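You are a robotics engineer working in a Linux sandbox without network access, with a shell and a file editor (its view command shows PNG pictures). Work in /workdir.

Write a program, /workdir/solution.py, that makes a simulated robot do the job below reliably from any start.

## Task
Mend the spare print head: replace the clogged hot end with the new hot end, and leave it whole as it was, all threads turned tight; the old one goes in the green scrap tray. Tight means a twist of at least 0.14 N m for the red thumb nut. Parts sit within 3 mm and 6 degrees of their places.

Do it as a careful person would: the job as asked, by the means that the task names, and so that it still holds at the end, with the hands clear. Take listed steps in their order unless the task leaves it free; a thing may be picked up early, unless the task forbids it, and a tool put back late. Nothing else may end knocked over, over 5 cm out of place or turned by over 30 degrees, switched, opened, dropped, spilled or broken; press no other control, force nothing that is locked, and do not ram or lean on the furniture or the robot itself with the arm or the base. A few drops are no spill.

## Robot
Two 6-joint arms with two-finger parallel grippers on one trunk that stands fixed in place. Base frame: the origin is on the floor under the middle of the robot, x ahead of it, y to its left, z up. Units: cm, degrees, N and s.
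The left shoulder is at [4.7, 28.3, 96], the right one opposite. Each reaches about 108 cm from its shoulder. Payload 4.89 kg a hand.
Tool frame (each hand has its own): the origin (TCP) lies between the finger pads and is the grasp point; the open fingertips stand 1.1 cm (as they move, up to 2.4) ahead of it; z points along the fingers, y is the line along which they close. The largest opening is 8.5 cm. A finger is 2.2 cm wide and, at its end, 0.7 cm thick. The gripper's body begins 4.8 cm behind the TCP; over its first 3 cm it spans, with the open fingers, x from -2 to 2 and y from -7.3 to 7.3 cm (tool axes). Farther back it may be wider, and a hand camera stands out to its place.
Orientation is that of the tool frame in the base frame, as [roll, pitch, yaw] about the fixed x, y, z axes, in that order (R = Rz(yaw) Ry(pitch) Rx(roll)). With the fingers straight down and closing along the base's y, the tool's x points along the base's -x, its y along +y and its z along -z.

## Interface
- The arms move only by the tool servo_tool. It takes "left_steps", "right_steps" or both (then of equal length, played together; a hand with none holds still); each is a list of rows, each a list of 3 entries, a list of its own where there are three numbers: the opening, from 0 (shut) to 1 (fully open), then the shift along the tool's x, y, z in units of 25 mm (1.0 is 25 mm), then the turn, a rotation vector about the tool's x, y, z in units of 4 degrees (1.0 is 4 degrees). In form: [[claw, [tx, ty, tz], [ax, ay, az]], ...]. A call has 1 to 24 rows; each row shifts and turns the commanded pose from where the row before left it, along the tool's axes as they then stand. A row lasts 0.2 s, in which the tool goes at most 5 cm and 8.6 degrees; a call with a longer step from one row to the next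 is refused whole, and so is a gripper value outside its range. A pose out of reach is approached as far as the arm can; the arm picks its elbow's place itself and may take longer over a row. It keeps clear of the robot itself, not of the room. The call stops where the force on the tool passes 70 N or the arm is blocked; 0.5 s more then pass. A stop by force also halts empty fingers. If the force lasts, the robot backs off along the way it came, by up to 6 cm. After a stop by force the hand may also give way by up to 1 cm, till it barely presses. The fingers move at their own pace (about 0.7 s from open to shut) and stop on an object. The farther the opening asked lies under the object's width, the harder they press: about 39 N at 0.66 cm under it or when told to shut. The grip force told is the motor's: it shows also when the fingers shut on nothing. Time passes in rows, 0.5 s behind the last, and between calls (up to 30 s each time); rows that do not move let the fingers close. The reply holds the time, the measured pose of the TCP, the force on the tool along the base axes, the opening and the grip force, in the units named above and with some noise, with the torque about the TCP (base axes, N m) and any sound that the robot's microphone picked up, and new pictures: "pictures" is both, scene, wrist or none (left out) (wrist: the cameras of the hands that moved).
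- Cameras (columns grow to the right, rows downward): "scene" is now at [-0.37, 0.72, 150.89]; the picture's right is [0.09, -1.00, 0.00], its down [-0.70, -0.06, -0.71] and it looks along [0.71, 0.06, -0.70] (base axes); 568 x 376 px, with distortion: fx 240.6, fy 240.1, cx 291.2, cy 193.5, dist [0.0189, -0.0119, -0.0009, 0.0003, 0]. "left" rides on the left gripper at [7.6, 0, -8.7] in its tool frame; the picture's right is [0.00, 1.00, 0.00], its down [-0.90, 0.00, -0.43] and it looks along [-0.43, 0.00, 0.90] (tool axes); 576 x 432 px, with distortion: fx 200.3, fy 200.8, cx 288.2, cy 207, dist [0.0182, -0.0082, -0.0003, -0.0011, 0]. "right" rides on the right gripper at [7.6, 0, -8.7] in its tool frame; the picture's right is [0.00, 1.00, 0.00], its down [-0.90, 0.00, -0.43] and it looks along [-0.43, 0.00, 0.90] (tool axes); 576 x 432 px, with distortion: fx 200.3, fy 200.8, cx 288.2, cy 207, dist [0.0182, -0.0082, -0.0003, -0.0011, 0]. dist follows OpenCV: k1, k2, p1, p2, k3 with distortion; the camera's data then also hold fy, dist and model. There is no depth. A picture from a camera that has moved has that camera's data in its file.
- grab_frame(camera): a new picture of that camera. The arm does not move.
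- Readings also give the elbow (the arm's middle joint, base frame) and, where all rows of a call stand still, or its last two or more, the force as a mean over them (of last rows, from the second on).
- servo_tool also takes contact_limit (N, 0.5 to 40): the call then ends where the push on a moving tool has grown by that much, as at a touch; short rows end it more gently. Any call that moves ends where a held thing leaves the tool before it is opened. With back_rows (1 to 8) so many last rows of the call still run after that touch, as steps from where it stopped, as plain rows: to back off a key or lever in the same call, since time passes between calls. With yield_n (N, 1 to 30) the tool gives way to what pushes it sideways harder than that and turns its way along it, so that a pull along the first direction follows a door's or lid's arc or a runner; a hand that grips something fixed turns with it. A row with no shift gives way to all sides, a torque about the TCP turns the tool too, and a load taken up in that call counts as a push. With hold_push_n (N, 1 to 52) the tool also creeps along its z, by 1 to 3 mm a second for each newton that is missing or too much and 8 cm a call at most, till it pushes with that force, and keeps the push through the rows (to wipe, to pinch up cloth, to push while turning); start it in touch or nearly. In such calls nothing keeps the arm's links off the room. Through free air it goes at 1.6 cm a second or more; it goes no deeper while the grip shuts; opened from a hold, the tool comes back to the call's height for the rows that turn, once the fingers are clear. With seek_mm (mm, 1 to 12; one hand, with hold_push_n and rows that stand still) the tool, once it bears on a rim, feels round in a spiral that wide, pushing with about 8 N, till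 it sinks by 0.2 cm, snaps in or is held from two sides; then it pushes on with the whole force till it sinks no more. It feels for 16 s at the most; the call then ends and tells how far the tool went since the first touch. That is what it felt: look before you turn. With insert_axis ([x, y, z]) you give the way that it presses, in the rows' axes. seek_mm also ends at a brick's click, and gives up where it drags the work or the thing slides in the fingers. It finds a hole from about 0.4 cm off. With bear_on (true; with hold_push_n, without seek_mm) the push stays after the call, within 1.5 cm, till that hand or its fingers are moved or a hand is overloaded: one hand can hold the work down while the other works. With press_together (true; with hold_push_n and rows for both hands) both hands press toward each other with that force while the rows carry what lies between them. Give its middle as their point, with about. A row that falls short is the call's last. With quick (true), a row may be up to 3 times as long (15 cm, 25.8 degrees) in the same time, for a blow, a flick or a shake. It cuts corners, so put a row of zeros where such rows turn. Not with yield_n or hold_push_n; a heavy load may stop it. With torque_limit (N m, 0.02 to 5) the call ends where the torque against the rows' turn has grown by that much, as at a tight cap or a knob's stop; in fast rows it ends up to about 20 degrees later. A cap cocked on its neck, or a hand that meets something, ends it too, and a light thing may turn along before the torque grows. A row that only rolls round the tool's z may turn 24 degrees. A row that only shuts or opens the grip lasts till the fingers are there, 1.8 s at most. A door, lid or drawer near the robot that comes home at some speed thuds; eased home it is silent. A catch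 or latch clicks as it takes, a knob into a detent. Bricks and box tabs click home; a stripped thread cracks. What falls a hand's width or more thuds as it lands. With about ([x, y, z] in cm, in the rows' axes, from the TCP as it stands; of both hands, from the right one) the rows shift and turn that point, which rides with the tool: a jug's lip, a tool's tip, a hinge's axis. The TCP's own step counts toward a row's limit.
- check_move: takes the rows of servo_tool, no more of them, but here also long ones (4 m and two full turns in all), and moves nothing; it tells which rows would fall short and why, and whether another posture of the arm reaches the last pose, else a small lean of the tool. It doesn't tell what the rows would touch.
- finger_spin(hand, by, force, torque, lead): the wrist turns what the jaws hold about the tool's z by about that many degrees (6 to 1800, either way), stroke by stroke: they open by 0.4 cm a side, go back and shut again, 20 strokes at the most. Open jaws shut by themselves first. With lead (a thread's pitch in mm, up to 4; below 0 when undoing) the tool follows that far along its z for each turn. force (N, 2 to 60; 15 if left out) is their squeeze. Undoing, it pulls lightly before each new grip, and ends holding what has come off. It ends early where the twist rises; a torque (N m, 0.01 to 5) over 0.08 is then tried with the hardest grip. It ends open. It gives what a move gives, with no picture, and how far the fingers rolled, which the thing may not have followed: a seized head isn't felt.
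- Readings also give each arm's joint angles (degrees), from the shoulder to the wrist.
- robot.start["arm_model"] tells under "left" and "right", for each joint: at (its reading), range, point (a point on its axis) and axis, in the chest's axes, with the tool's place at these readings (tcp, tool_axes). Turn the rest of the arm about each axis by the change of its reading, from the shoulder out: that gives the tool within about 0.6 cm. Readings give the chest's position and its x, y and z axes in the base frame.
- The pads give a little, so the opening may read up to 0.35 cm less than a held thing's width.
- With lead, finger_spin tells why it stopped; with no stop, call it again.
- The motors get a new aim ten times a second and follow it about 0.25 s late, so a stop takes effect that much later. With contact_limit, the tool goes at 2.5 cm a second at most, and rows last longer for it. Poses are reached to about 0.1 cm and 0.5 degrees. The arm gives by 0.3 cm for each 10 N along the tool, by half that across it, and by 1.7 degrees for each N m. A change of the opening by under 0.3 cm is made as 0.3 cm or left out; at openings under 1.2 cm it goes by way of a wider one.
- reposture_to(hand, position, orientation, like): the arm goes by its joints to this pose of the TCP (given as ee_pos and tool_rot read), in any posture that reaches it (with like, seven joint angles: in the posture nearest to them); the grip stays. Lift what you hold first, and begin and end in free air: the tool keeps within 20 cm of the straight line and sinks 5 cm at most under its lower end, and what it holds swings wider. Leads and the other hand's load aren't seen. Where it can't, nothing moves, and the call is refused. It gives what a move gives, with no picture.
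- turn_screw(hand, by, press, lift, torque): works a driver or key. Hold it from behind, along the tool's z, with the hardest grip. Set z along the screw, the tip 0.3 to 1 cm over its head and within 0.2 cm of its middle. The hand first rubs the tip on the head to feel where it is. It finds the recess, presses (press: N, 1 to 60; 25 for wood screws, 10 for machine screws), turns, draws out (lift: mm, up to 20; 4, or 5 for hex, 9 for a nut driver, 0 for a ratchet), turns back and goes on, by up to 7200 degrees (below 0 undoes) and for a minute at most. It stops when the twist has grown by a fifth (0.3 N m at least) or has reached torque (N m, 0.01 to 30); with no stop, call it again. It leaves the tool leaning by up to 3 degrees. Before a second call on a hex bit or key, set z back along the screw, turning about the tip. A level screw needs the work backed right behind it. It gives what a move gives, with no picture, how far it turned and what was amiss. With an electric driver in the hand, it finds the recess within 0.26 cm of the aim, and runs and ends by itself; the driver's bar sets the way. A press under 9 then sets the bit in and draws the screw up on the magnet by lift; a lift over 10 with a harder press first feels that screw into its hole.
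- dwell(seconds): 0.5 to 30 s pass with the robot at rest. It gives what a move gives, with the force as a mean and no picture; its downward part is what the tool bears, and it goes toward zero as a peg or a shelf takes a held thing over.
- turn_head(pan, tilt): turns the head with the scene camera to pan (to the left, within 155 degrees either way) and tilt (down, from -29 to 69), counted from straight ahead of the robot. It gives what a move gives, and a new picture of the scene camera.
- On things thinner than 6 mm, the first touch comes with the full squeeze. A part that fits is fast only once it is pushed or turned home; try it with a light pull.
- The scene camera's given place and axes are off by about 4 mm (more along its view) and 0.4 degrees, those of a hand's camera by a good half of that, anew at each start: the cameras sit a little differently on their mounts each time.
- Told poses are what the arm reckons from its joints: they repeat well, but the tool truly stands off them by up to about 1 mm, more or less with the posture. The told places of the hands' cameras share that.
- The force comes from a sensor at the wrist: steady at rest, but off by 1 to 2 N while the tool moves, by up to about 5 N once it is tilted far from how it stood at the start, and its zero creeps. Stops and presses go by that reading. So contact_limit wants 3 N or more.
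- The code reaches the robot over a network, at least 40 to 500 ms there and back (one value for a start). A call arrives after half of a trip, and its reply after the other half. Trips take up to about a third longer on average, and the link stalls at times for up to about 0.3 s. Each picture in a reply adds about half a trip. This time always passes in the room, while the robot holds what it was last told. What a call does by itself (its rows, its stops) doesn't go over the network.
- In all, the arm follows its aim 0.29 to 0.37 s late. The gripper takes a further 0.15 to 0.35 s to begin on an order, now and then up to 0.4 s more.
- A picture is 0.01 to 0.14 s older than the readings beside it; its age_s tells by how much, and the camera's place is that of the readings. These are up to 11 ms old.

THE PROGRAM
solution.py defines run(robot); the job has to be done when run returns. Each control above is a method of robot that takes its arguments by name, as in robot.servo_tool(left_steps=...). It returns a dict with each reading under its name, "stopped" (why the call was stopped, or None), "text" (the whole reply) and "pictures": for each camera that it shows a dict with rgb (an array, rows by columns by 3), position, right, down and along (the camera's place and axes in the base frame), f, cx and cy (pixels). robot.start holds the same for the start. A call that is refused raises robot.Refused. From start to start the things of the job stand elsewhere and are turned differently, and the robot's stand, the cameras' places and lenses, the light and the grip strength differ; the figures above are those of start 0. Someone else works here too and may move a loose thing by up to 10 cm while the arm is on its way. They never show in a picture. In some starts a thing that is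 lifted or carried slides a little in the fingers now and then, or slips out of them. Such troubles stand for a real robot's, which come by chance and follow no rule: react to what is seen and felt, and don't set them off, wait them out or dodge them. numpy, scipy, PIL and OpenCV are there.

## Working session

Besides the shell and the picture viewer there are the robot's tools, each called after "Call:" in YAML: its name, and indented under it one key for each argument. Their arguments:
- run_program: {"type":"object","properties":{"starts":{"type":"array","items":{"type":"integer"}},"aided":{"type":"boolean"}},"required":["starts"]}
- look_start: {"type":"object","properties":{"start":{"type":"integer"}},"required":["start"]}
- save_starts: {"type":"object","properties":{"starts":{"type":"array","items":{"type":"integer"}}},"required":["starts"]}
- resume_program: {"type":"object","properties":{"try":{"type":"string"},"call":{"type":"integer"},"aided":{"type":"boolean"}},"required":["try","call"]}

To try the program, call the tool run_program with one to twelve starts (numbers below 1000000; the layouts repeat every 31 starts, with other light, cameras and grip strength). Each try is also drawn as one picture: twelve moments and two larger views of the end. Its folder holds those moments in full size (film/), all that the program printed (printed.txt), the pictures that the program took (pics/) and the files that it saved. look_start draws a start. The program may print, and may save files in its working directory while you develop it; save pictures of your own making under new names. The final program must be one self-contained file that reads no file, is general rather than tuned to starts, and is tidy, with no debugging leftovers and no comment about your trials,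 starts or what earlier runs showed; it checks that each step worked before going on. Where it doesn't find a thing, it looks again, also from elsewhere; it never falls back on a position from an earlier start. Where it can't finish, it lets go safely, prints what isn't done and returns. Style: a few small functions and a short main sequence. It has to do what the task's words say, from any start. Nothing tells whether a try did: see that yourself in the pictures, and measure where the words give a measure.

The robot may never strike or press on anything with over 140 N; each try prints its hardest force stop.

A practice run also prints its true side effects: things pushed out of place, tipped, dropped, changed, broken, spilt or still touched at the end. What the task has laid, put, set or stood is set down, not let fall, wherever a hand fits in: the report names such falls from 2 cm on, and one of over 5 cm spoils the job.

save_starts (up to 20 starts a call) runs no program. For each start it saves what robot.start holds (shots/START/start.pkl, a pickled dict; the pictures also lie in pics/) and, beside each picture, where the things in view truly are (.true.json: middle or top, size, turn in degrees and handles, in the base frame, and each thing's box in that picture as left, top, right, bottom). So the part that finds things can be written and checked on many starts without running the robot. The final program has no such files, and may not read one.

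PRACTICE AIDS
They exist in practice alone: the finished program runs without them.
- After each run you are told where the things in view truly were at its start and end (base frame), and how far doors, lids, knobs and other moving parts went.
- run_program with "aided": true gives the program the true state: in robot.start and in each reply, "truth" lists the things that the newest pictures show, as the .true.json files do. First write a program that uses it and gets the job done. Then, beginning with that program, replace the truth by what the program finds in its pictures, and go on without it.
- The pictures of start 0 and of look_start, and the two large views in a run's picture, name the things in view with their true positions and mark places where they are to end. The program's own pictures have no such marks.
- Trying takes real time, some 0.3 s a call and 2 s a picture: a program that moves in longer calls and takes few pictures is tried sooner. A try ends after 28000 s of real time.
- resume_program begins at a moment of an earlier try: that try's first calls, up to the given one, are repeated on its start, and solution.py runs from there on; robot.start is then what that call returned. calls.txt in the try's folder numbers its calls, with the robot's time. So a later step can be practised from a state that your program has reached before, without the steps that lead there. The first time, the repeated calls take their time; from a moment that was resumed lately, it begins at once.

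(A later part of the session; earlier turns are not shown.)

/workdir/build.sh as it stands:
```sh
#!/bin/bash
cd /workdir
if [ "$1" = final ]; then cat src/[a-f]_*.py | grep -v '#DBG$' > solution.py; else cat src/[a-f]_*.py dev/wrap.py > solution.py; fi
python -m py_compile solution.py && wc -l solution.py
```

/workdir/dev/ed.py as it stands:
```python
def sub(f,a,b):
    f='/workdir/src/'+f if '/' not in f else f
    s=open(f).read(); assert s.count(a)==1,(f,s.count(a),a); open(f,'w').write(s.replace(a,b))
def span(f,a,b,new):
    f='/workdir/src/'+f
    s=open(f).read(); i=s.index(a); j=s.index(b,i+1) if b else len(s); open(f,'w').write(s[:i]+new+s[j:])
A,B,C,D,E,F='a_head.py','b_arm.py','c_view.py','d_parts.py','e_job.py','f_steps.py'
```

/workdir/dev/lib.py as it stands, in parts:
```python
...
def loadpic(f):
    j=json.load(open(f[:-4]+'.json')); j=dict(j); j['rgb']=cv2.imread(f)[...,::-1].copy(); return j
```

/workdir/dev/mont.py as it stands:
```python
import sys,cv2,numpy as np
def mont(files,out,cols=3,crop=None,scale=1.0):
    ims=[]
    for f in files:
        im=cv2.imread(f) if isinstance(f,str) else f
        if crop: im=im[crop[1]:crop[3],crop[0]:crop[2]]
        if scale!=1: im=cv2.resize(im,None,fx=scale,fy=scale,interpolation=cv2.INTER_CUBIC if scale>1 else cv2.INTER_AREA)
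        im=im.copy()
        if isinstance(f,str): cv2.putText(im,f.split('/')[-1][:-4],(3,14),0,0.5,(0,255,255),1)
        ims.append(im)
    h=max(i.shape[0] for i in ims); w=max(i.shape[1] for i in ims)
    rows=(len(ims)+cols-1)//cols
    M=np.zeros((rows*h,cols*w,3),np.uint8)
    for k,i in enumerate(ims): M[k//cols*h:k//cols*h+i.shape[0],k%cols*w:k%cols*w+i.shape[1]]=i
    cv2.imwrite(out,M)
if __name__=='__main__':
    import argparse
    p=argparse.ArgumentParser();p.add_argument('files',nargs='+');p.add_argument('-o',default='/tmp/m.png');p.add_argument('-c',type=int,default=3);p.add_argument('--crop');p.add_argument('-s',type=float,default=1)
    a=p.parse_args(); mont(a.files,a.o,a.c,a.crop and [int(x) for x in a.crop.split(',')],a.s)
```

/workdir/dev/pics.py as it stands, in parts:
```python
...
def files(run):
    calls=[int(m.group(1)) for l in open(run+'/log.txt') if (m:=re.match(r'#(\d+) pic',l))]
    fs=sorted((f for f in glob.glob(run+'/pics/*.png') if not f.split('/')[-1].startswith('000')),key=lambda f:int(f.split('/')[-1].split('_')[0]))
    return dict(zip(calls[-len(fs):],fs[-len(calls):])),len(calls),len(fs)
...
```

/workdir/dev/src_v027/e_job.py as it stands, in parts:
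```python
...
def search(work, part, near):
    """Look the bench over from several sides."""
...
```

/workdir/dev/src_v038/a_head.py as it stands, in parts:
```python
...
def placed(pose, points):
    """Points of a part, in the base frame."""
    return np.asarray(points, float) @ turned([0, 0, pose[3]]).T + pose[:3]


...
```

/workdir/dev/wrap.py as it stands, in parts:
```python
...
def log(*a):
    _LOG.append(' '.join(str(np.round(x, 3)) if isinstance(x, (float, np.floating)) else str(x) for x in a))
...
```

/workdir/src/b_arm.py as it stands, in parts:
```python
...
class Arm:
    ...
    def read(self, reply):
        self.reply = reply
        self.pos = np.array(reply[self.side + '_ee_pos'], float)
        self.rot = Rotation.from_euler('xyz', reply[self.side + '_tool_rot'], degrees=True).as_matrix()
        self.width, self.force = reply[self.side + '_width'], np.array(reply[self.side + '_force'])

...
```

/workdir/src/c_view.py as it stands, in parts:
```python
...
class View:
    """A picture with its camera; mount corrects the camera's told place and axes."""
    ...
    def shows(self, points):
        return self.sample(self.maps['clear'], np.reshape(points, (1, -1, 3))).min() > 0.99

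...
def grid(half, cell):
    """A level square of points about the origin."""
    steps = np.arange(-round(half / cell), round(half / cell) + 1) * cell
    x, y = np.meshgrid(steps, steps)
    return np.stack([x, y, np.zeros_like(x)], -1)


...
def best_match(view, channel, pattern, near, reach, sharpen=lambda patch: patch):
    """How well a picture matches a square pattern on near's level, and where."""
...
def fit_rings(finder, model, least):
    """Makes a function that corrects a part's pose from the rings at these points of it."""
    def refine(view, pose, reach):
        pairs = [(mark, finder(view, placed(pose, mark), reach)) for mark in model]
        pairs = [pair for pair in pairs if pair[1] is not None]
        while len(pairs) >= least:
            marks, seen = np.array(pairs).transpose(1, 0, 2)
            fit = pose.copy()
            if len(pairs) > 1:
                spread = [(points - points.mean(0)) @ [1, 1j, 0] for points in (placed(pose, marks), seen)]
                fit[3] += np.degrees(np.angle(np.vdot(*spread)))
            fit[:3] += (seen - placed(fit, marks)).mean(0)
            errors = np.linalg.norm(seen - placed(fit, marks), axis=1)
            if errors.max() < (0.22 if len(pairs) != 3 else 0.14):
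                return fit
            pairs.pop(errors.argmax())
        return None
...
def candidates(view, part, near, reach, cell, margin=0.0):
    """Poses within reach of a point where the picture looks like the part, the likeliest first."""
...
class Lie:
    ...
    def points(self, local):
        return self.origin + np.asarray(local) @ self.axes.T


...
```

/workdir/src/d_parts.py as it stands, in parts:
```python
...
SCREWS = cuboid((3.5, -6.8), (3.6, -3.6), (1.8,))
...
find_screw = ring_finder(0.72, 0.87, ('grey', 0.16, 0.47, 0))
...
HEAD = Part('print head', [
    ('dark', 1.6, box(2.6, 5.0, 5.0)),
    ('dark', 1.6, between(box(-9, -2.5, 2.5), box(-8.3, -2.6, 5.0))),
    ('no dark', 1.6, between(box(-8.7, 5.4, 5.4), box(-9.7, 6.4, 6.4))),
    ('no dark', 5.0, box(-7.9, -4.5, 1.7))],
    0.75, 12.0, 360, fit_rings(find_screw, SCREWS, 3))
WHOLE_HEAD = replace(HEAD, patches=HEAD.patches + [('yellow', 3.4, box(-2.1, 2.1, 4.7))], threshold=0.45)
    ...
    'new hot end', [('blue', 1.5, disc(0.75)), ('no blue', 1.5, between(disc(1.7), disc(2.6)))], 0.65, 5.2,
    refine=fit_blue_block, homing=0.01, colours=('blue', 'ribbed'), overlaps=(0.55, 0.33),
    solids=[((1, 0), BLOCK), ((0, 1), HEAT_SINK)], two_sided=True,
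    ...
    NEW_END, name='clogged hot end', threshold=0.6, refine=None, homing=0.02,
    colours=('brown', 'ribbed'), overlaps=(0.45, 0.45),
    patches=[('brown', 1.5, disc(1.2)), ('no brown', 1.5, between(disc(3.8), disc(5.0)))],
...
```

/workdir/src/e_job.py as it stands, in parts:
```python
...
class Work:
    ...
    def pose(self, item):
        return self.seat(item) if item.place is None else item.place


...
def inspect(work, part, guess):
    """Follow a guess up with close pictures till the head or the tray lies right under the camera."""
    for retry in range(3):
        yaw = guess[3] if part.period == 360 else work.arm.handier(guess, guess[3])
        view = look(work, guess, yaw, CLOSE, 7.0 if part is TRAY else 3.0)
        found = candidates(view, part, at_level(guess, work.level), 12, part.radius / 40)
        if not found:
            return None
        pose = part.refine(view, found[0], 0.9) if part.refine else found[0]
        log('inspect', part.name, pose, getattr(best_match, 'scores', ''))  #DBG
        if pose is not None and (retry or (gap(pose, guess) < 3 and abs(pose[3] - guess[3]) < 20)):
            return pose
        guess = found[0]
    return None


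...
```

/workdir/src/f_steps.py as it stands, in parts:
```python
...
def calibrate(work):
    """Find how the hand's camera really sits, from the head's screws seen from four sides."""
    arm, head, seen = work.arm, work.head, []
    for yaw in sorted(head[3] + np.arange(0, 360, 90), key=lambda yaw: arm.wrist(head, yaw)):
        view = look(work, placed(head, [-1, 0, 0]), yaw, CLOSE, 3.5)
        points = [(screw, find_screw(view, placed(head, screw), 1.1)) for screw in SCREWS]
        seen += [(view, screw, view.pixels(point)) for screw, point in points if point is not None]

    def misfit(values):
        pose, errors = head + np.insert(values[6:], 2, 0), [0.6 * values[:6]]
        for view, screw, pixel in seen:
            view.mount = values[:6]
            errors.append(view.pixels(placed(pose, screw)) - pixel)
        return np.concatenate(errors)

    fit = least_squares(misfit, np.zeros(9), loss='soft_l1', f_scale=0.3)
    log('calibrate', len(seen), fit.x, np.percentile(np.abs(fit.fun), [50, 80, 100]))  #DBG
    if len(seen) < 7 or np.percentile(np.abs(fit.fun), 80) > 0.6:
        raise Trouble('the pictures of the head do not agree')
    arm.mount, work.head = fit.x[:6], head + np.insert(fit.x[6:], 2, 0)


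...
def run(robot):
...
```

View /tmp/m62.png

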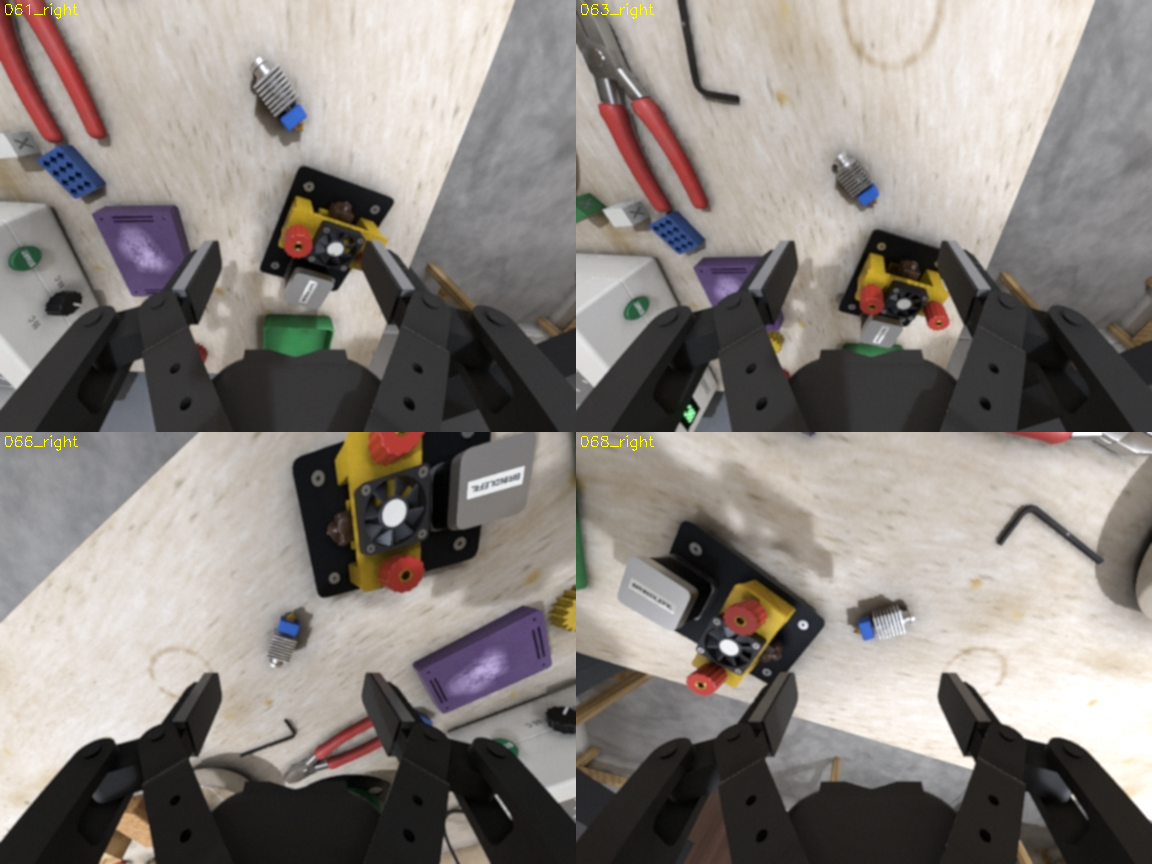

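```bash
cd /workdir && cat dev/pics.py | head -30; python - <<'EOF'
import glob,re,collections
import numpy as np
F=collections.defaultdict(list)
for f in sorted(glob.glob('runs/0[345]*/log.txt')):
    if int(f[5:8])<35: continue
    for l in open(f):
        m=re.match(r'fit (.*?) \[(.*?)\]',l)
        if m: F[m[1]].append((tuple(float(x) for x in m[2].split()),f[5:-8]))
for k,v in F.items():
    s=sorted(set(v))
    print(k,len(s))
    print('  ',[(a) for a,b in s if a[0]<0.72 or (len(a)>1 and a[1]<0.5)])
# head
H=[]
for f in sorted(glob.glob('runs/0[345]*/log.txt')):
    if int(f[5:8])<35: continue
    L=open(f).read().split('\n')
    for a,b in zip(L,L[1:]):
        if b.startswith('inspect print head'):
            H.append((float(re.match(r'cand print head \[\(([\d.]+)',a)[1]),'None' in b,f[5:-8]))
print(len(H),sorted(set(h for h in H if h[0]<0.85)))
print(collections.Counter(h[2] for h in H if h[1]))
EOF
```

```text
"""usage: pics.py RUNDIR call# call# ... [mont options]  -> montage of the pictures taken at these log call numbers"""
import sys,glob,re,subprocess
def files(run):
    calls=[int(m.group(1)) for l in open(run+'/log.txt') if (m:=re.match(r'#(\d+) pic',l))]
    fs=sorted((f for f in glob.glob(run+'/pics/*.png') if not f.split('/')[-1].startswith('000')),key=lambda f:int(f.split('/')[-1].split('_')[0]))
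    return dict(zip(calls[-len(fs):],fs[-len(calls):])),len(calls),len(fs)
if __name__=='__main__':
    run=sys.argv[1]; m,a,b=files(run)
    if a!=b: print('mismatch',a,b)
    n=[x for x in sys.argv[2:]]; k=next((i for i,x in enumerate(n) if x.startswith('-')),len(n))
    subprocess.run(['python','dev/mont.py']+[m[int(x)] for x in n[:k]]+n[k:])
new hot end 149
   [(0.38, 0.02), (0.38, 0.04), (0.38, 0.06), (0.39, 0.03), (0.39, 0.04), (0.39, 0.04), (0.39, 0.05), (0.4, 0.03), (0.4, 0.04), (0.4, 0.05), (0.4, 0.06), (0.41, 0.05), (0.49, 0.0), (0.49, 0.01), (0.5, 0.0), (0.5, 0.01), (0.51, 0.01), (0.83, 0.29), (0.84, 0.29), (0.84, 0.3), (0.84, 0.31), (0.84, 0.33), (0.85, 0.31), (0.85, 0.32), (0.86, 0.49)]
fan shroud 68
   [(0.36,), (0.39,), (0.65,)]
thumb nut 120
   [(0.49,), (0.5,), (0.51,), (0.53,), (0.54,), (0.56,)]
clogged hot end 46
   [(0.6, 0.68), (0.62, 0.69), (0.63, 0.67), (0.63, 0.7), (0.63, 0.73), (0.63, 0.73), (0.63, 0.74), (0.64, 0.68), (0.64, 0.74), (0.65, 0.69), (0.65, 0.7), (0.66, 0.68), (0.66, 0.7), (0.66, 0.72), (0.67, 0.67), (0.67, 0.7), (0.68, 0.68), (0.68, 0.69), (0.68, 0.7), (0.68, 0.71), (0.68, 0.73), (0.69, 0.69), (0.69, 0.7), (0.69, 0.7), (0.69, 0.71), (0.7, 0.66), (0.7, 0.73), (0.7, 0.74), (0.7, 0.74), (0.71, 0.75), (0.71, 0.75)]
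943 [(0.65, True, '049_start2'), (0.66, True, '049_start2'), (0.67, True, '049_start2'), (0.68, True, '049_start2'), (0.69, True, '049_start2'), (0.7, True, '049_start2'), (0.71, True, '049_start2'), (0.73, True, '038_start25'), (0.73, True, '049_start2'), (0.74, True, '037_start20'), (0.79, True, '050_start67'), (0.8, True, '037_start19'), (0.81, True, '050_start61'), (0.82, True, '037_start41'), (0.82, True, '037_start9'), (0.83, False, '038_start4'), (0.83, False, '050_start66'), (0.83, True, '037_start22'), (0.83, True, '050_start78'), (0.84, False, '038_start4'), (0.84, False, '050_start66'), (0.84, True, '037_start17'), (0.84, True, '050_start71')]
Counter({'049_start2': 161, '050_start85': 16, '037_start17': 1, '037_start19': 1, '037_start20': 1, '037_start22': 1, '037_start41': 1, '037_start9': 1, '038_start2': 1, '038_start25': 1, '038_start30': 1, '050_start61': 1, '050_start64': 1, '050_start67': 1, '050_start71': 1, '050_start78': 1})
```

```bash
cd /workdir && ls dev; grep -l "def load\|json" dev/*.py | head; sed -n 1,25p dev/lib.py 2>/dev/null
```

```text
base.py
collect1.py
dbg.py
dry.py
ed.py
ev.sh
exp_drop.py
exp_drop2.py
exp_drop30.py
exp_slip.py
exp_slip2.py
explore1.py
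explore2.py
explore3.py
explore4.py
explore5.py
explore6.py
explore7.py
explore8.py
fit.py
geo.py
lg.sh
lib.py
meas1.py
mkdrop.py
mkexp.sh
mont.py
pics.py
reach.py
solution_v027.py
src_v024
src_v027
src_v035
src_v038
sum.sh
table.py
tr.sh
vcol.py
verdict.py
vfit.py
vfit2.py
vfree.py
vplan.py
vrib.py
vt1.py
vt10.py
vt11.py
vt2.py
vt3.py
vt4.py
vt5.py
vt6.py
vt7.py
vt8.py
vt9.py
wrap.py
dev/geo.py
dev/lib.py
dev/reach.py
dev/solution_v027.py
dev/table.py
dev/verdict.py
dev/vplan.py
dev/vt1.py
dev/vt9.py
import glob,pickle,json,sys
exec(''.join(open(f).read() for f in sorted(glob.glob('/workdir/src/[a-f]_*.py'))))
np.set_printoptions(precision=2,suppress=True,linewidth=200)
VERB=False
def log(*a):
    if VERB: print(*a)
def tpose(t,d): return np.r_[(np.array(t['centre'])+d*unit(t['yaw']))[:2],80,t['yaw']]
def loadpic(f):
    j=json.load(open(f[:-4]+'.json')); j=dict(j); j['rgb']=cv2.imread(f)[...,::-1].copy(); return j
```

```bash
cd /workdir && cat dev/verdict.py | head -40; cat > /tmp/t1.py <<'EOF'
exec(open('dev/lib.py').read())
import re
sys.path.insert(0,'dev'); from pics import files
from multiprocessing import Pool
def job(run):
    m,a,b=files(run); out=[]
    L=open(run+'/log.txt').read().split('\n'); n=None
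    for a,b in zip(L,L[1:]):
        if (k:=re.match(r'#(\d+) pic',a)): n=int(k[1])
        if b.startswith('inspect print head') and n in m:
            c=np.array(eval(re.search(r'\(([\d.]+), (\[.*?\])',a)[2]))
            v=View(loadpic(m[n]),finger_gap=8.5)
            r=[HEAD.refine(v,c,x) for x in (0.9,1.5)]
            sc=[]
            if r[1] is not None:
                for s in SCREWS:
                    find_screw(v,placed(r[1],s),0.5)
                    if v.shows(placed(r[1],s)+grid(.3,.3)): sc.append(best_match.scores[-1])
            out.append((run[5:],n,r[0] is None,r[1] is None,None if r[0] is None or r[1] is None else float(np.abs(r[0]-r[1]).max()),sorted(sc)[-3:][:1]))
    return out
with Pool(6) as p: R=sum(p.map(job,sorted(glob.glob('runs/038*')+glob.glob('runs/050*'))),[])
print(len(R)); print([r[:4] for r in R if r[2] or r[3]]); print(sorted((r[4] for r in R if r[4] is not None))[-5:])
print(sorted((r[5][0],r[0]) for r in R if r[5])[:10])
EOF
python /tmp/t1.py
```

```text
import sys,re,glob,os,json
import numpy as np
for d in sys.argv[1:]:
    print(d, os.listdir(d)); break
513
[('038_start2', 4, True, True), ('038_start21', 155, True, False), ('038_start21', 167, True, False), ('038_start21', 177, True, False), ('038_start21', 193, True, False), ('038_start21', 223, True, False), ('038_start21', 236, True, False), ('038_start21', 251, True, False), ('038_start21', 265, True, False), ('038_start21', 280, True, False), ('038_start21', 293, True, False), ('038_start21', 356, True, False), ('038_start21', 371, True, False), ('038_start25', 4, True, True), ('038_start30', 4, True, True), ('050_start61', 4, True, True), ('050_start64', 4, True, True), ('050_start67', 4, True, True), ('050_start71', 4, True, True), ('050_start78', 4, True, True), ('050_start78',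 51, True, True), ('050_start78', 61, True, True), ('050_start78', 102, True, True), ('050_start78', 114, True, True), ('050_start78', 124, True, True), ('050_start78', 165, True, True), ('050_start78', 177, True, True), ('050_start78', 187, True, True), ('050_start78', 201, True, True), ('050_start78', 231, True, True), ('050_start78', 246, True, True), ('050_start78', 262, True, True), ('050_start78', 269, True, True), ('050_start78', 283, True, True), ('050_start78', 299, True, True), ('050_start78', 321, True, True), ('050_start78', 334, True, True), ('050_start78', 398, True, True), ('050_start78', 413, True, True), ('050_start85', 186, True, False), ('050_start85', 196, True, False), ('050_start85', 237, True, False), ('050_start85', 249, True, False), ('050_start85', 259, True, False), ('050_start85', 355, True, False), ('050_start85', 357, True, False), ('050_start85', 359, True, False), ('050_start85', 369, True, False), ('050_start85', 371, True, False), ('050_start85', 373, True, False), ('050_start85', 395, True, False), ('050_start85', 397, True, False), ('050_start85', 399, True, False), ('050_start85', 409, True, False), ('050_start85', 411, True, False), ('050_start85', 413, True, False), ('050_start85', 435, True, False), ('050_start85', 437, True, False), ('050_start85', 453, True, False), ('050_start85', 455, True, False), ('050_start85', 457, True, False), ('050_start85', 470, True, False), ('050_start85', 536, True, False), ('050_start85', 573, True, False)]
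[9.061227501661051e-07, 0.014054785896320254, 0.03141388115601629, 0.036579019860973006, 0.06026487078511522]
[(0.96, '038_start21'), (0.96, '038_start21'), (0.96, '038_start26'), (0.96, '050_start66'), (0.96, '050_start72'), (0.96, '050_start72'), (0.96, '050_start72'), (0.97, '038_start21'), (0.97, '038_start21'), (0.97, '038_start21')]
```

```bash
cd /workdir && grep -n "calibrate\|inspect print" runs/050_start78/log.txt | head -12 | cut -c1-160; grep -h "^calibrate" runs/0{37,38,50}*/log.txt | cut -c1-120 | sort -k2,2n | awk '{print}' | head -40; python dev/pics.py runs/050_start78 4 6 51 61 -c 2
```

```text
10:inspect print head None [0.62, 0.82, 0.54, 0.99]
15:inspect print head [ 77.36   2.19  80.   322.2 ] [0.99, 0.98, 0.98, 0.97]
20:inspect print head [ 77.38   2.19  80.   322.23] [0.99, 0.99, 0.97, 0.98]
25:inspect print head [ 77.38   2.19  80.   322.23] [0.99, 0.99, 0.98, 0.98]
44:calibrate 12 [-0.19 -0.14  0.63 -0.06 -0.12 -0.06  0.16  0.18  0.02] [0.07 0.14 0.38]
96:inspect print head [ 77.56   2.37  79.93 322.3 ] [0.99, 0.99, 0.98, 0.97]
115:inspect print head [ 77.58   2.37  79.93 322.27] [0.99, 0.98, 0.98, 0.97]
159:inspect print head [ 77.64   2.42  79.93 322.79] [1.0, 0.99, 0.98, 0.98]
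176:inspect print head [ 77.62   2.42  79.93 322.82] [0.99, 0.99, 0.98, 0.95]
195:inspect print head [ 77.61   2.41  79.93 322.83] [0.99, 0.99, 0.98, 0.97]
239:inspect print head [ 77.52   2.49  79.93 324.43] [0.99, 0.99, 0.98, 0.98]
256:inspect print head [ 77.5    2.46  79.93 324.39] [0.99, 0.99, 0.98, 0.97]
calibrate 12 [ 0.   -0.18  0.36 -0.26 -0.01 -0.01  0.04 -0.03  0.  ] [0.1  0.15 0.22]
calibrate 12 [ 0.01  0.02  0.52 -0.2   0.15  0.1  -0.13  0.12 -0.06] [0.07 0.16 0.31]
calibrate 12 [ 0.01  0.09  0.26 -0.42  0.15  0.08 -0.25  0.12 -0.  ] [0.16 0.23 0.36]
calibrate 12 [ 0.01 -0.33  0.44 -0.36 -0.11 -0.05  0.14 -0.09  0.02] [0.14 0.22 0.41]
calibrate 12 [ 0.03 -0.29  0.46 -0.06  0.02  0.01  0.11 -0.14 -0.  ] [0.08 0.17 0.28]
calibrate 12 [ 0.04 -0.03  0.05  0.01 -0.05 -0.06 -0.04 -0.02  0.08] [0.09 0.24 0.4 ]
calibrate 12 [ 0.05 -0.1   0.33 -0.1  -0.14 -0.09  0.04 -0.01  0.03] [0.07 0.13 0.27]
calibrate 12 [ 0.05 -0.12 -0.34 -0.03  0.12  0.04  0.   -0.16  0.05] [0.08 0.18 0.24]
calibrate 12 [ 0.05 -0.21 -0.5  -0.09  0.24  0.13  0.03 -0.25 -0.04] [0.1  0.18 0.32]
calibrate 12 [ 0.06 -0.05  0.28 -0.03 -0.03 -0.03 -0.01 -0.05  0.06] [0.06 0.1  0.2 ]
calibrate 12 [ 0.08  0.06 -0.02 -0.11  0.02  0.   -0.09  0.12 -0.06] [0.07 0.14 0.28]
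calibrate 12 [ 0.09 -0.08 -0.04 -0.21  0.03 -0.01 -0.08 -0.05  0.05] [0.06 0.13 0.26]
calibrate 12 [ 0.1   0.09 -0.05  0.09  0.04  0.01 -0.14 -0.02 -0.01] [0.07 0.14 0.28]
calibrate 12 [ 0.12  0.04  0.15 -0.09  0.08  0.08 -0.19 -0.06  0.  ] [0.09 0.2  0.4 ]
calibrate 12 [ 0.13 -0.08 -0.07 -0.3   0.05  0.01 -0.15 -0.06  0.07] [0.07 0.13 0.23]
calibrate 12 [ 0.14 -0.16  0.1  -0.37  0.19  0.07  0.08 -0.2   0.03] [0.06 0.11 0.22]
calibrate 12 [ 0.19  0.16  0.59 -0.1  -0.02 -0.   -0.35 -0.1   0.01] [0.1  0.2  0.41]
calibrate 12 [ 0.2  -0.04  0.17 -0.36 -0.03 -0.03 -0.22 -0.04  0.04] [0.08 0.16 0.22]
calibrate 12 [ 0.21 -0.16  0.35 -0.16  0.2   0.07 -0.   -0.27  0.08] [0.1  0.14 0.32]
calibrate 12 [-0.01  0.13 -0.14 -0.31  0.07  0.03 -0.16  0.13 -0.08] [0.07 0.12 0.27]
calibrate 12 [-0.02 -0.05  0.03 -0.2  -0.14 -0.07 -0.03  0.08  0.01] [0.08 0.15 0.28]
calibrate 12 [-0.04  0.07  0.1  -0.17  0.02 -0.02 -0.08  0.15  0.05] [0.07 0.14 0.26]
calibrate 12 [-0.04 -0.07  0.22 -0.17  0.17  0.12 -0.04  0.02 -0.03] [0.1  0.21 0.44]
calibrate 12 [-0.06 -0.16 -0.25  0.01 -0.05 -0.03  0.22  0.03  0.03] [0.09 0.17 0.33]
calibrate 12 [-0.07 -0.18 -0.02  0.06 -0.    0.02  0.2   0.08  0.1 ] [0.06 0.17 0.32]
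calibrate 12 [-0.08 -0.09 -0.17 -0.13  0.01 -0.    0.08  0.05 -0.01] [0.07 0.13 0.28]
calibrate 12 [-0.15  0.08  0.06 -0.03  0.05  0.02 -0.11  0.2   0.05] [0.06 0.17 0.26]
calibrate 12 [-0.16 -0.15  0.14 -0.23 -0.07 -0.01  0.22  0.01 -0.05] [0.09 0.15 0.33]
calibrate 12 [-0.16 -0.15  0.27 -0.15 -0.23 -0.1   0.17  0.18  0.07] [0.08 0.16 0.27]
calibrate 12 [-0.18 -0.07 -0.09 -0.07  0.05  0.05  0.13  0.15 -0.03] [0.08 0.13 0.33]
calibrate 12 [-0.19 -0.14  0.63 -0.06 -0.12 -0.06  0.16  0.18  0.02] [0.07 0.14 0.38]
calibrate 12 [-0.2   0.02  0.51 -0.16  0.26  0.16 -0.11  0.16 -0.03] [0.11 0.16 0.3 ]
calibrate 12 [-0.24 -0.36  0.09 -0.07  0.06  0.03  0.4  -0.04  0.05] [0.08 0.17 0.22]
calibrate 12 [-0.27 -0.08  0.08 -0.03 -0.15 -0.06 -0.06  0.31 -0.  ] [0.07 0.12 0.29]
calibrate 12 [-0.31  0.18  0.05 -0.17 -0.03  0.03 -0.28  0.29 -0.07] [0.11 0.17 0.54]
calibrate 12 [-0.39  0.14 -0.03 -0.18 -0.09 -0.01 -0.12  0.45  0.04] [0.06 0.15 0.23]
```

View /tmp/m.png

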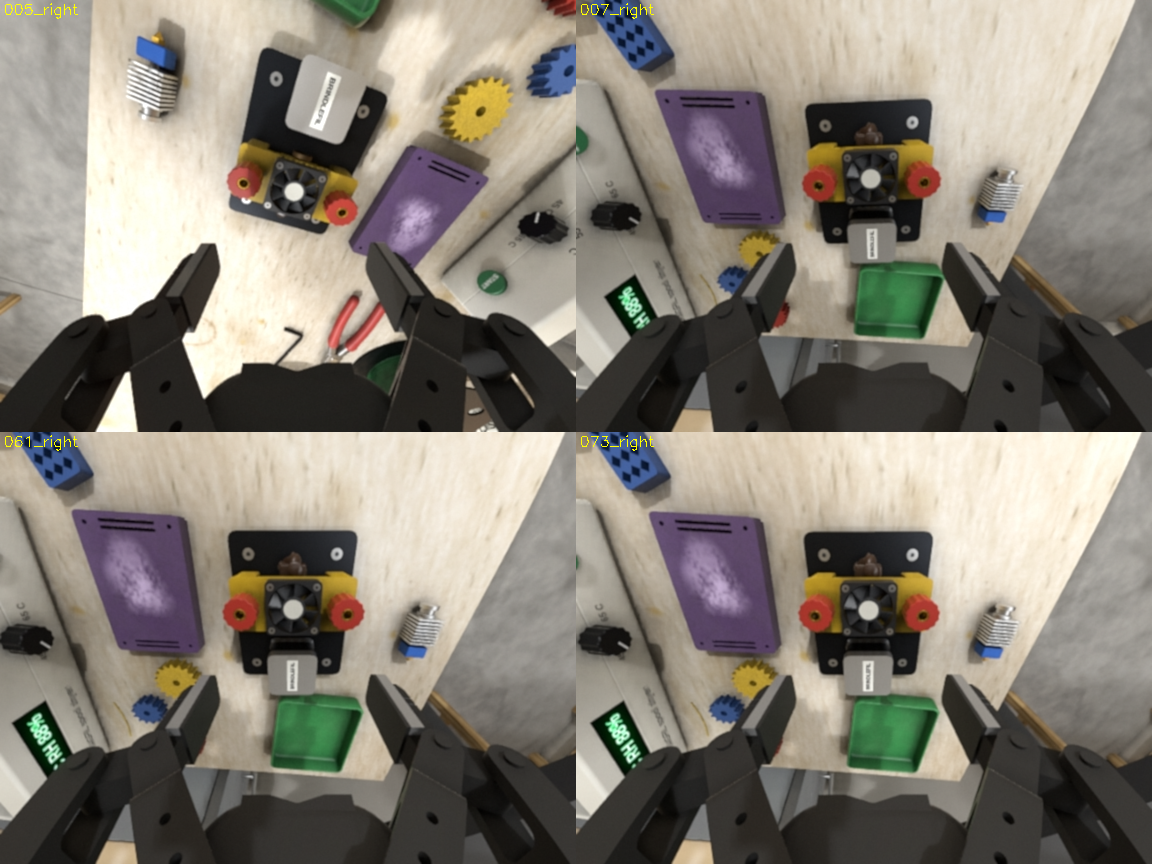

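```bash
cd /workdir && cat > /tmp/e1.py <<'EOF'
exec(open('dev/ed.py').read())
span(C,"            fit = pose.copy()\n","            pairs.pop(",'''            ideal, real = ((points - points.mean(0)) @ [1, 1j, 0] for points in (placed(pose, marks), seen))
            ratio = np.vdot(ideal, real) / np.vdot(ideal, ideal) if len(pairs) > 1 else 1.0
            size = np.clip(abs(ratio), 0.94, 1.06) if len(pairs) > 2 else 1.0      # the distance may be a little off
            errors = abs(real - ideal * size * ratio / abs(ratio))
            fit_rings.last = len(pairs), errors.max(), abs(ratio)  #DBG
            if errors.max() < (0.22 if len(pairs) != 3 else 0.12):
                fit = pose + [0, 0, 0, np.angle(ratio, deg=True)]
                return np.r_[fit[:3] + (seen - placed(fit, marks)).mean(0), fit[3]]
''')
sub(E,"part.refine(view, found[0], 0.9)","part.refine(view, found[0], 1.5)")
sub(F,"placed(head, screw), 1.1))","placed(head, screw), 1.5))")
sub(D,"0.75, 12.0, 360, fit_rings","0.72, 12.0, 360, fit_rings")
sub(D,"overlaps=(0.55, 0.33)","overlaps=(0.58, 0.14)")
sub(D,"overlaps=(0.45, 0.45)","overlaps=(0.4, 0.2)")
EOF
python /tmp/e1.py && cat > /tmp/t1.py <<'EOF'
exec(open('dev/lib.py').read())
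import re
sys.path.insert(0,'dev'); from pics import files
from multiprocessing import Pool
def job(run):
    m,a,b=files(run); out=[]
    L=open(run+'/log.txt').read().split('\n'); n=None
    cal=[l for l in L if l.startswith('calibrate')][0]; mount=np.array(re.search(r'\[(.*?)\]',cal)[1].split(),float)[:6]
    for a,b in zip(L,L[1:]):
        if (k:=re.match(r'#(\d+) pic',a)): n=int(k[1])
        if b.startswith('inspect print head') and n in m and n>4 and (n<30 or n%3==0):
            c=np.array(eval(re.search(r'\(([\d.]+), (\[.*?\])',a)[2])); pic=loadpic(m[n])
            for dz in (0,1.0,-1.0):
                v=View(pic,mount+[0,0,dz,0,0,0],finger_gap=8.5)
                cs=candidates(v,HEAD,c,12,0.3)
                r=HEAD.refine(v,cs[0],1.5) if cs else None
                out.append((dz,r is None,len(cs),*fit_rings.last,run[5:],n))
    return out
with Pool(6) as p: R=sum(p.map(job,sorted(glob.glob('runs/038*')+glob.glob('runs/050*'))),[])
for dz in (0,1,-1):
    S=[r for r in R if r[0]==dz]; print(dz,len(S),'fail',[r[2:] for r in S if r[1]][:5],'n3',sum(r[3]==3 for r in S),'err',np.percentile([r[4] for r in S],[50,95,100]),'scale',np.percentile([r[5] for r in S],[0,50,100]))
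EOF
python /tmp/t1.py
```

```text
0 215 fail [] n3 0 err [0.01 0.02 0.03] scale [0.99 1.   1.01]
1 215 fail [] n3 0 err [0.02 0.03 0.03] scale [0.94 0.95 0.96]
-1 215 fail [(1, 4, np.float64(0.0260985296465828), np.float64(0.9495964529399654), '050_start85', 357), (1, 4, np.float64(0.02319147597493874), np.float64(0.9497628251733463), '050_start85', 399), (1, 4, np.float64(0.02656590021638538), np.float64(0.9491031953668018), '050_start85', 411)] n3 1 err [0.01 0.02 0.03] scale [0.95 1.05 1.06]
```

```bash
cd /workdir && grep -n "ratio" src/c_view.py | head -3 && ./build.sh && rm -rf dev/src_v050 && cp -r src dev/src_v050
```

```text
174:            ratio = np.vdot(ideal, real) / np.vdot(ideal, ideal) if len(pairs) > 1 else 1.0
175:            size = np.clip(abs(ratio), 0.94, 1.06) if len(pairs) > 2 else 1.0      # the distance may be a little off
176:            errors = abs(real - ideal * size * ratio / abs(ratio))
1473 solution.py
```

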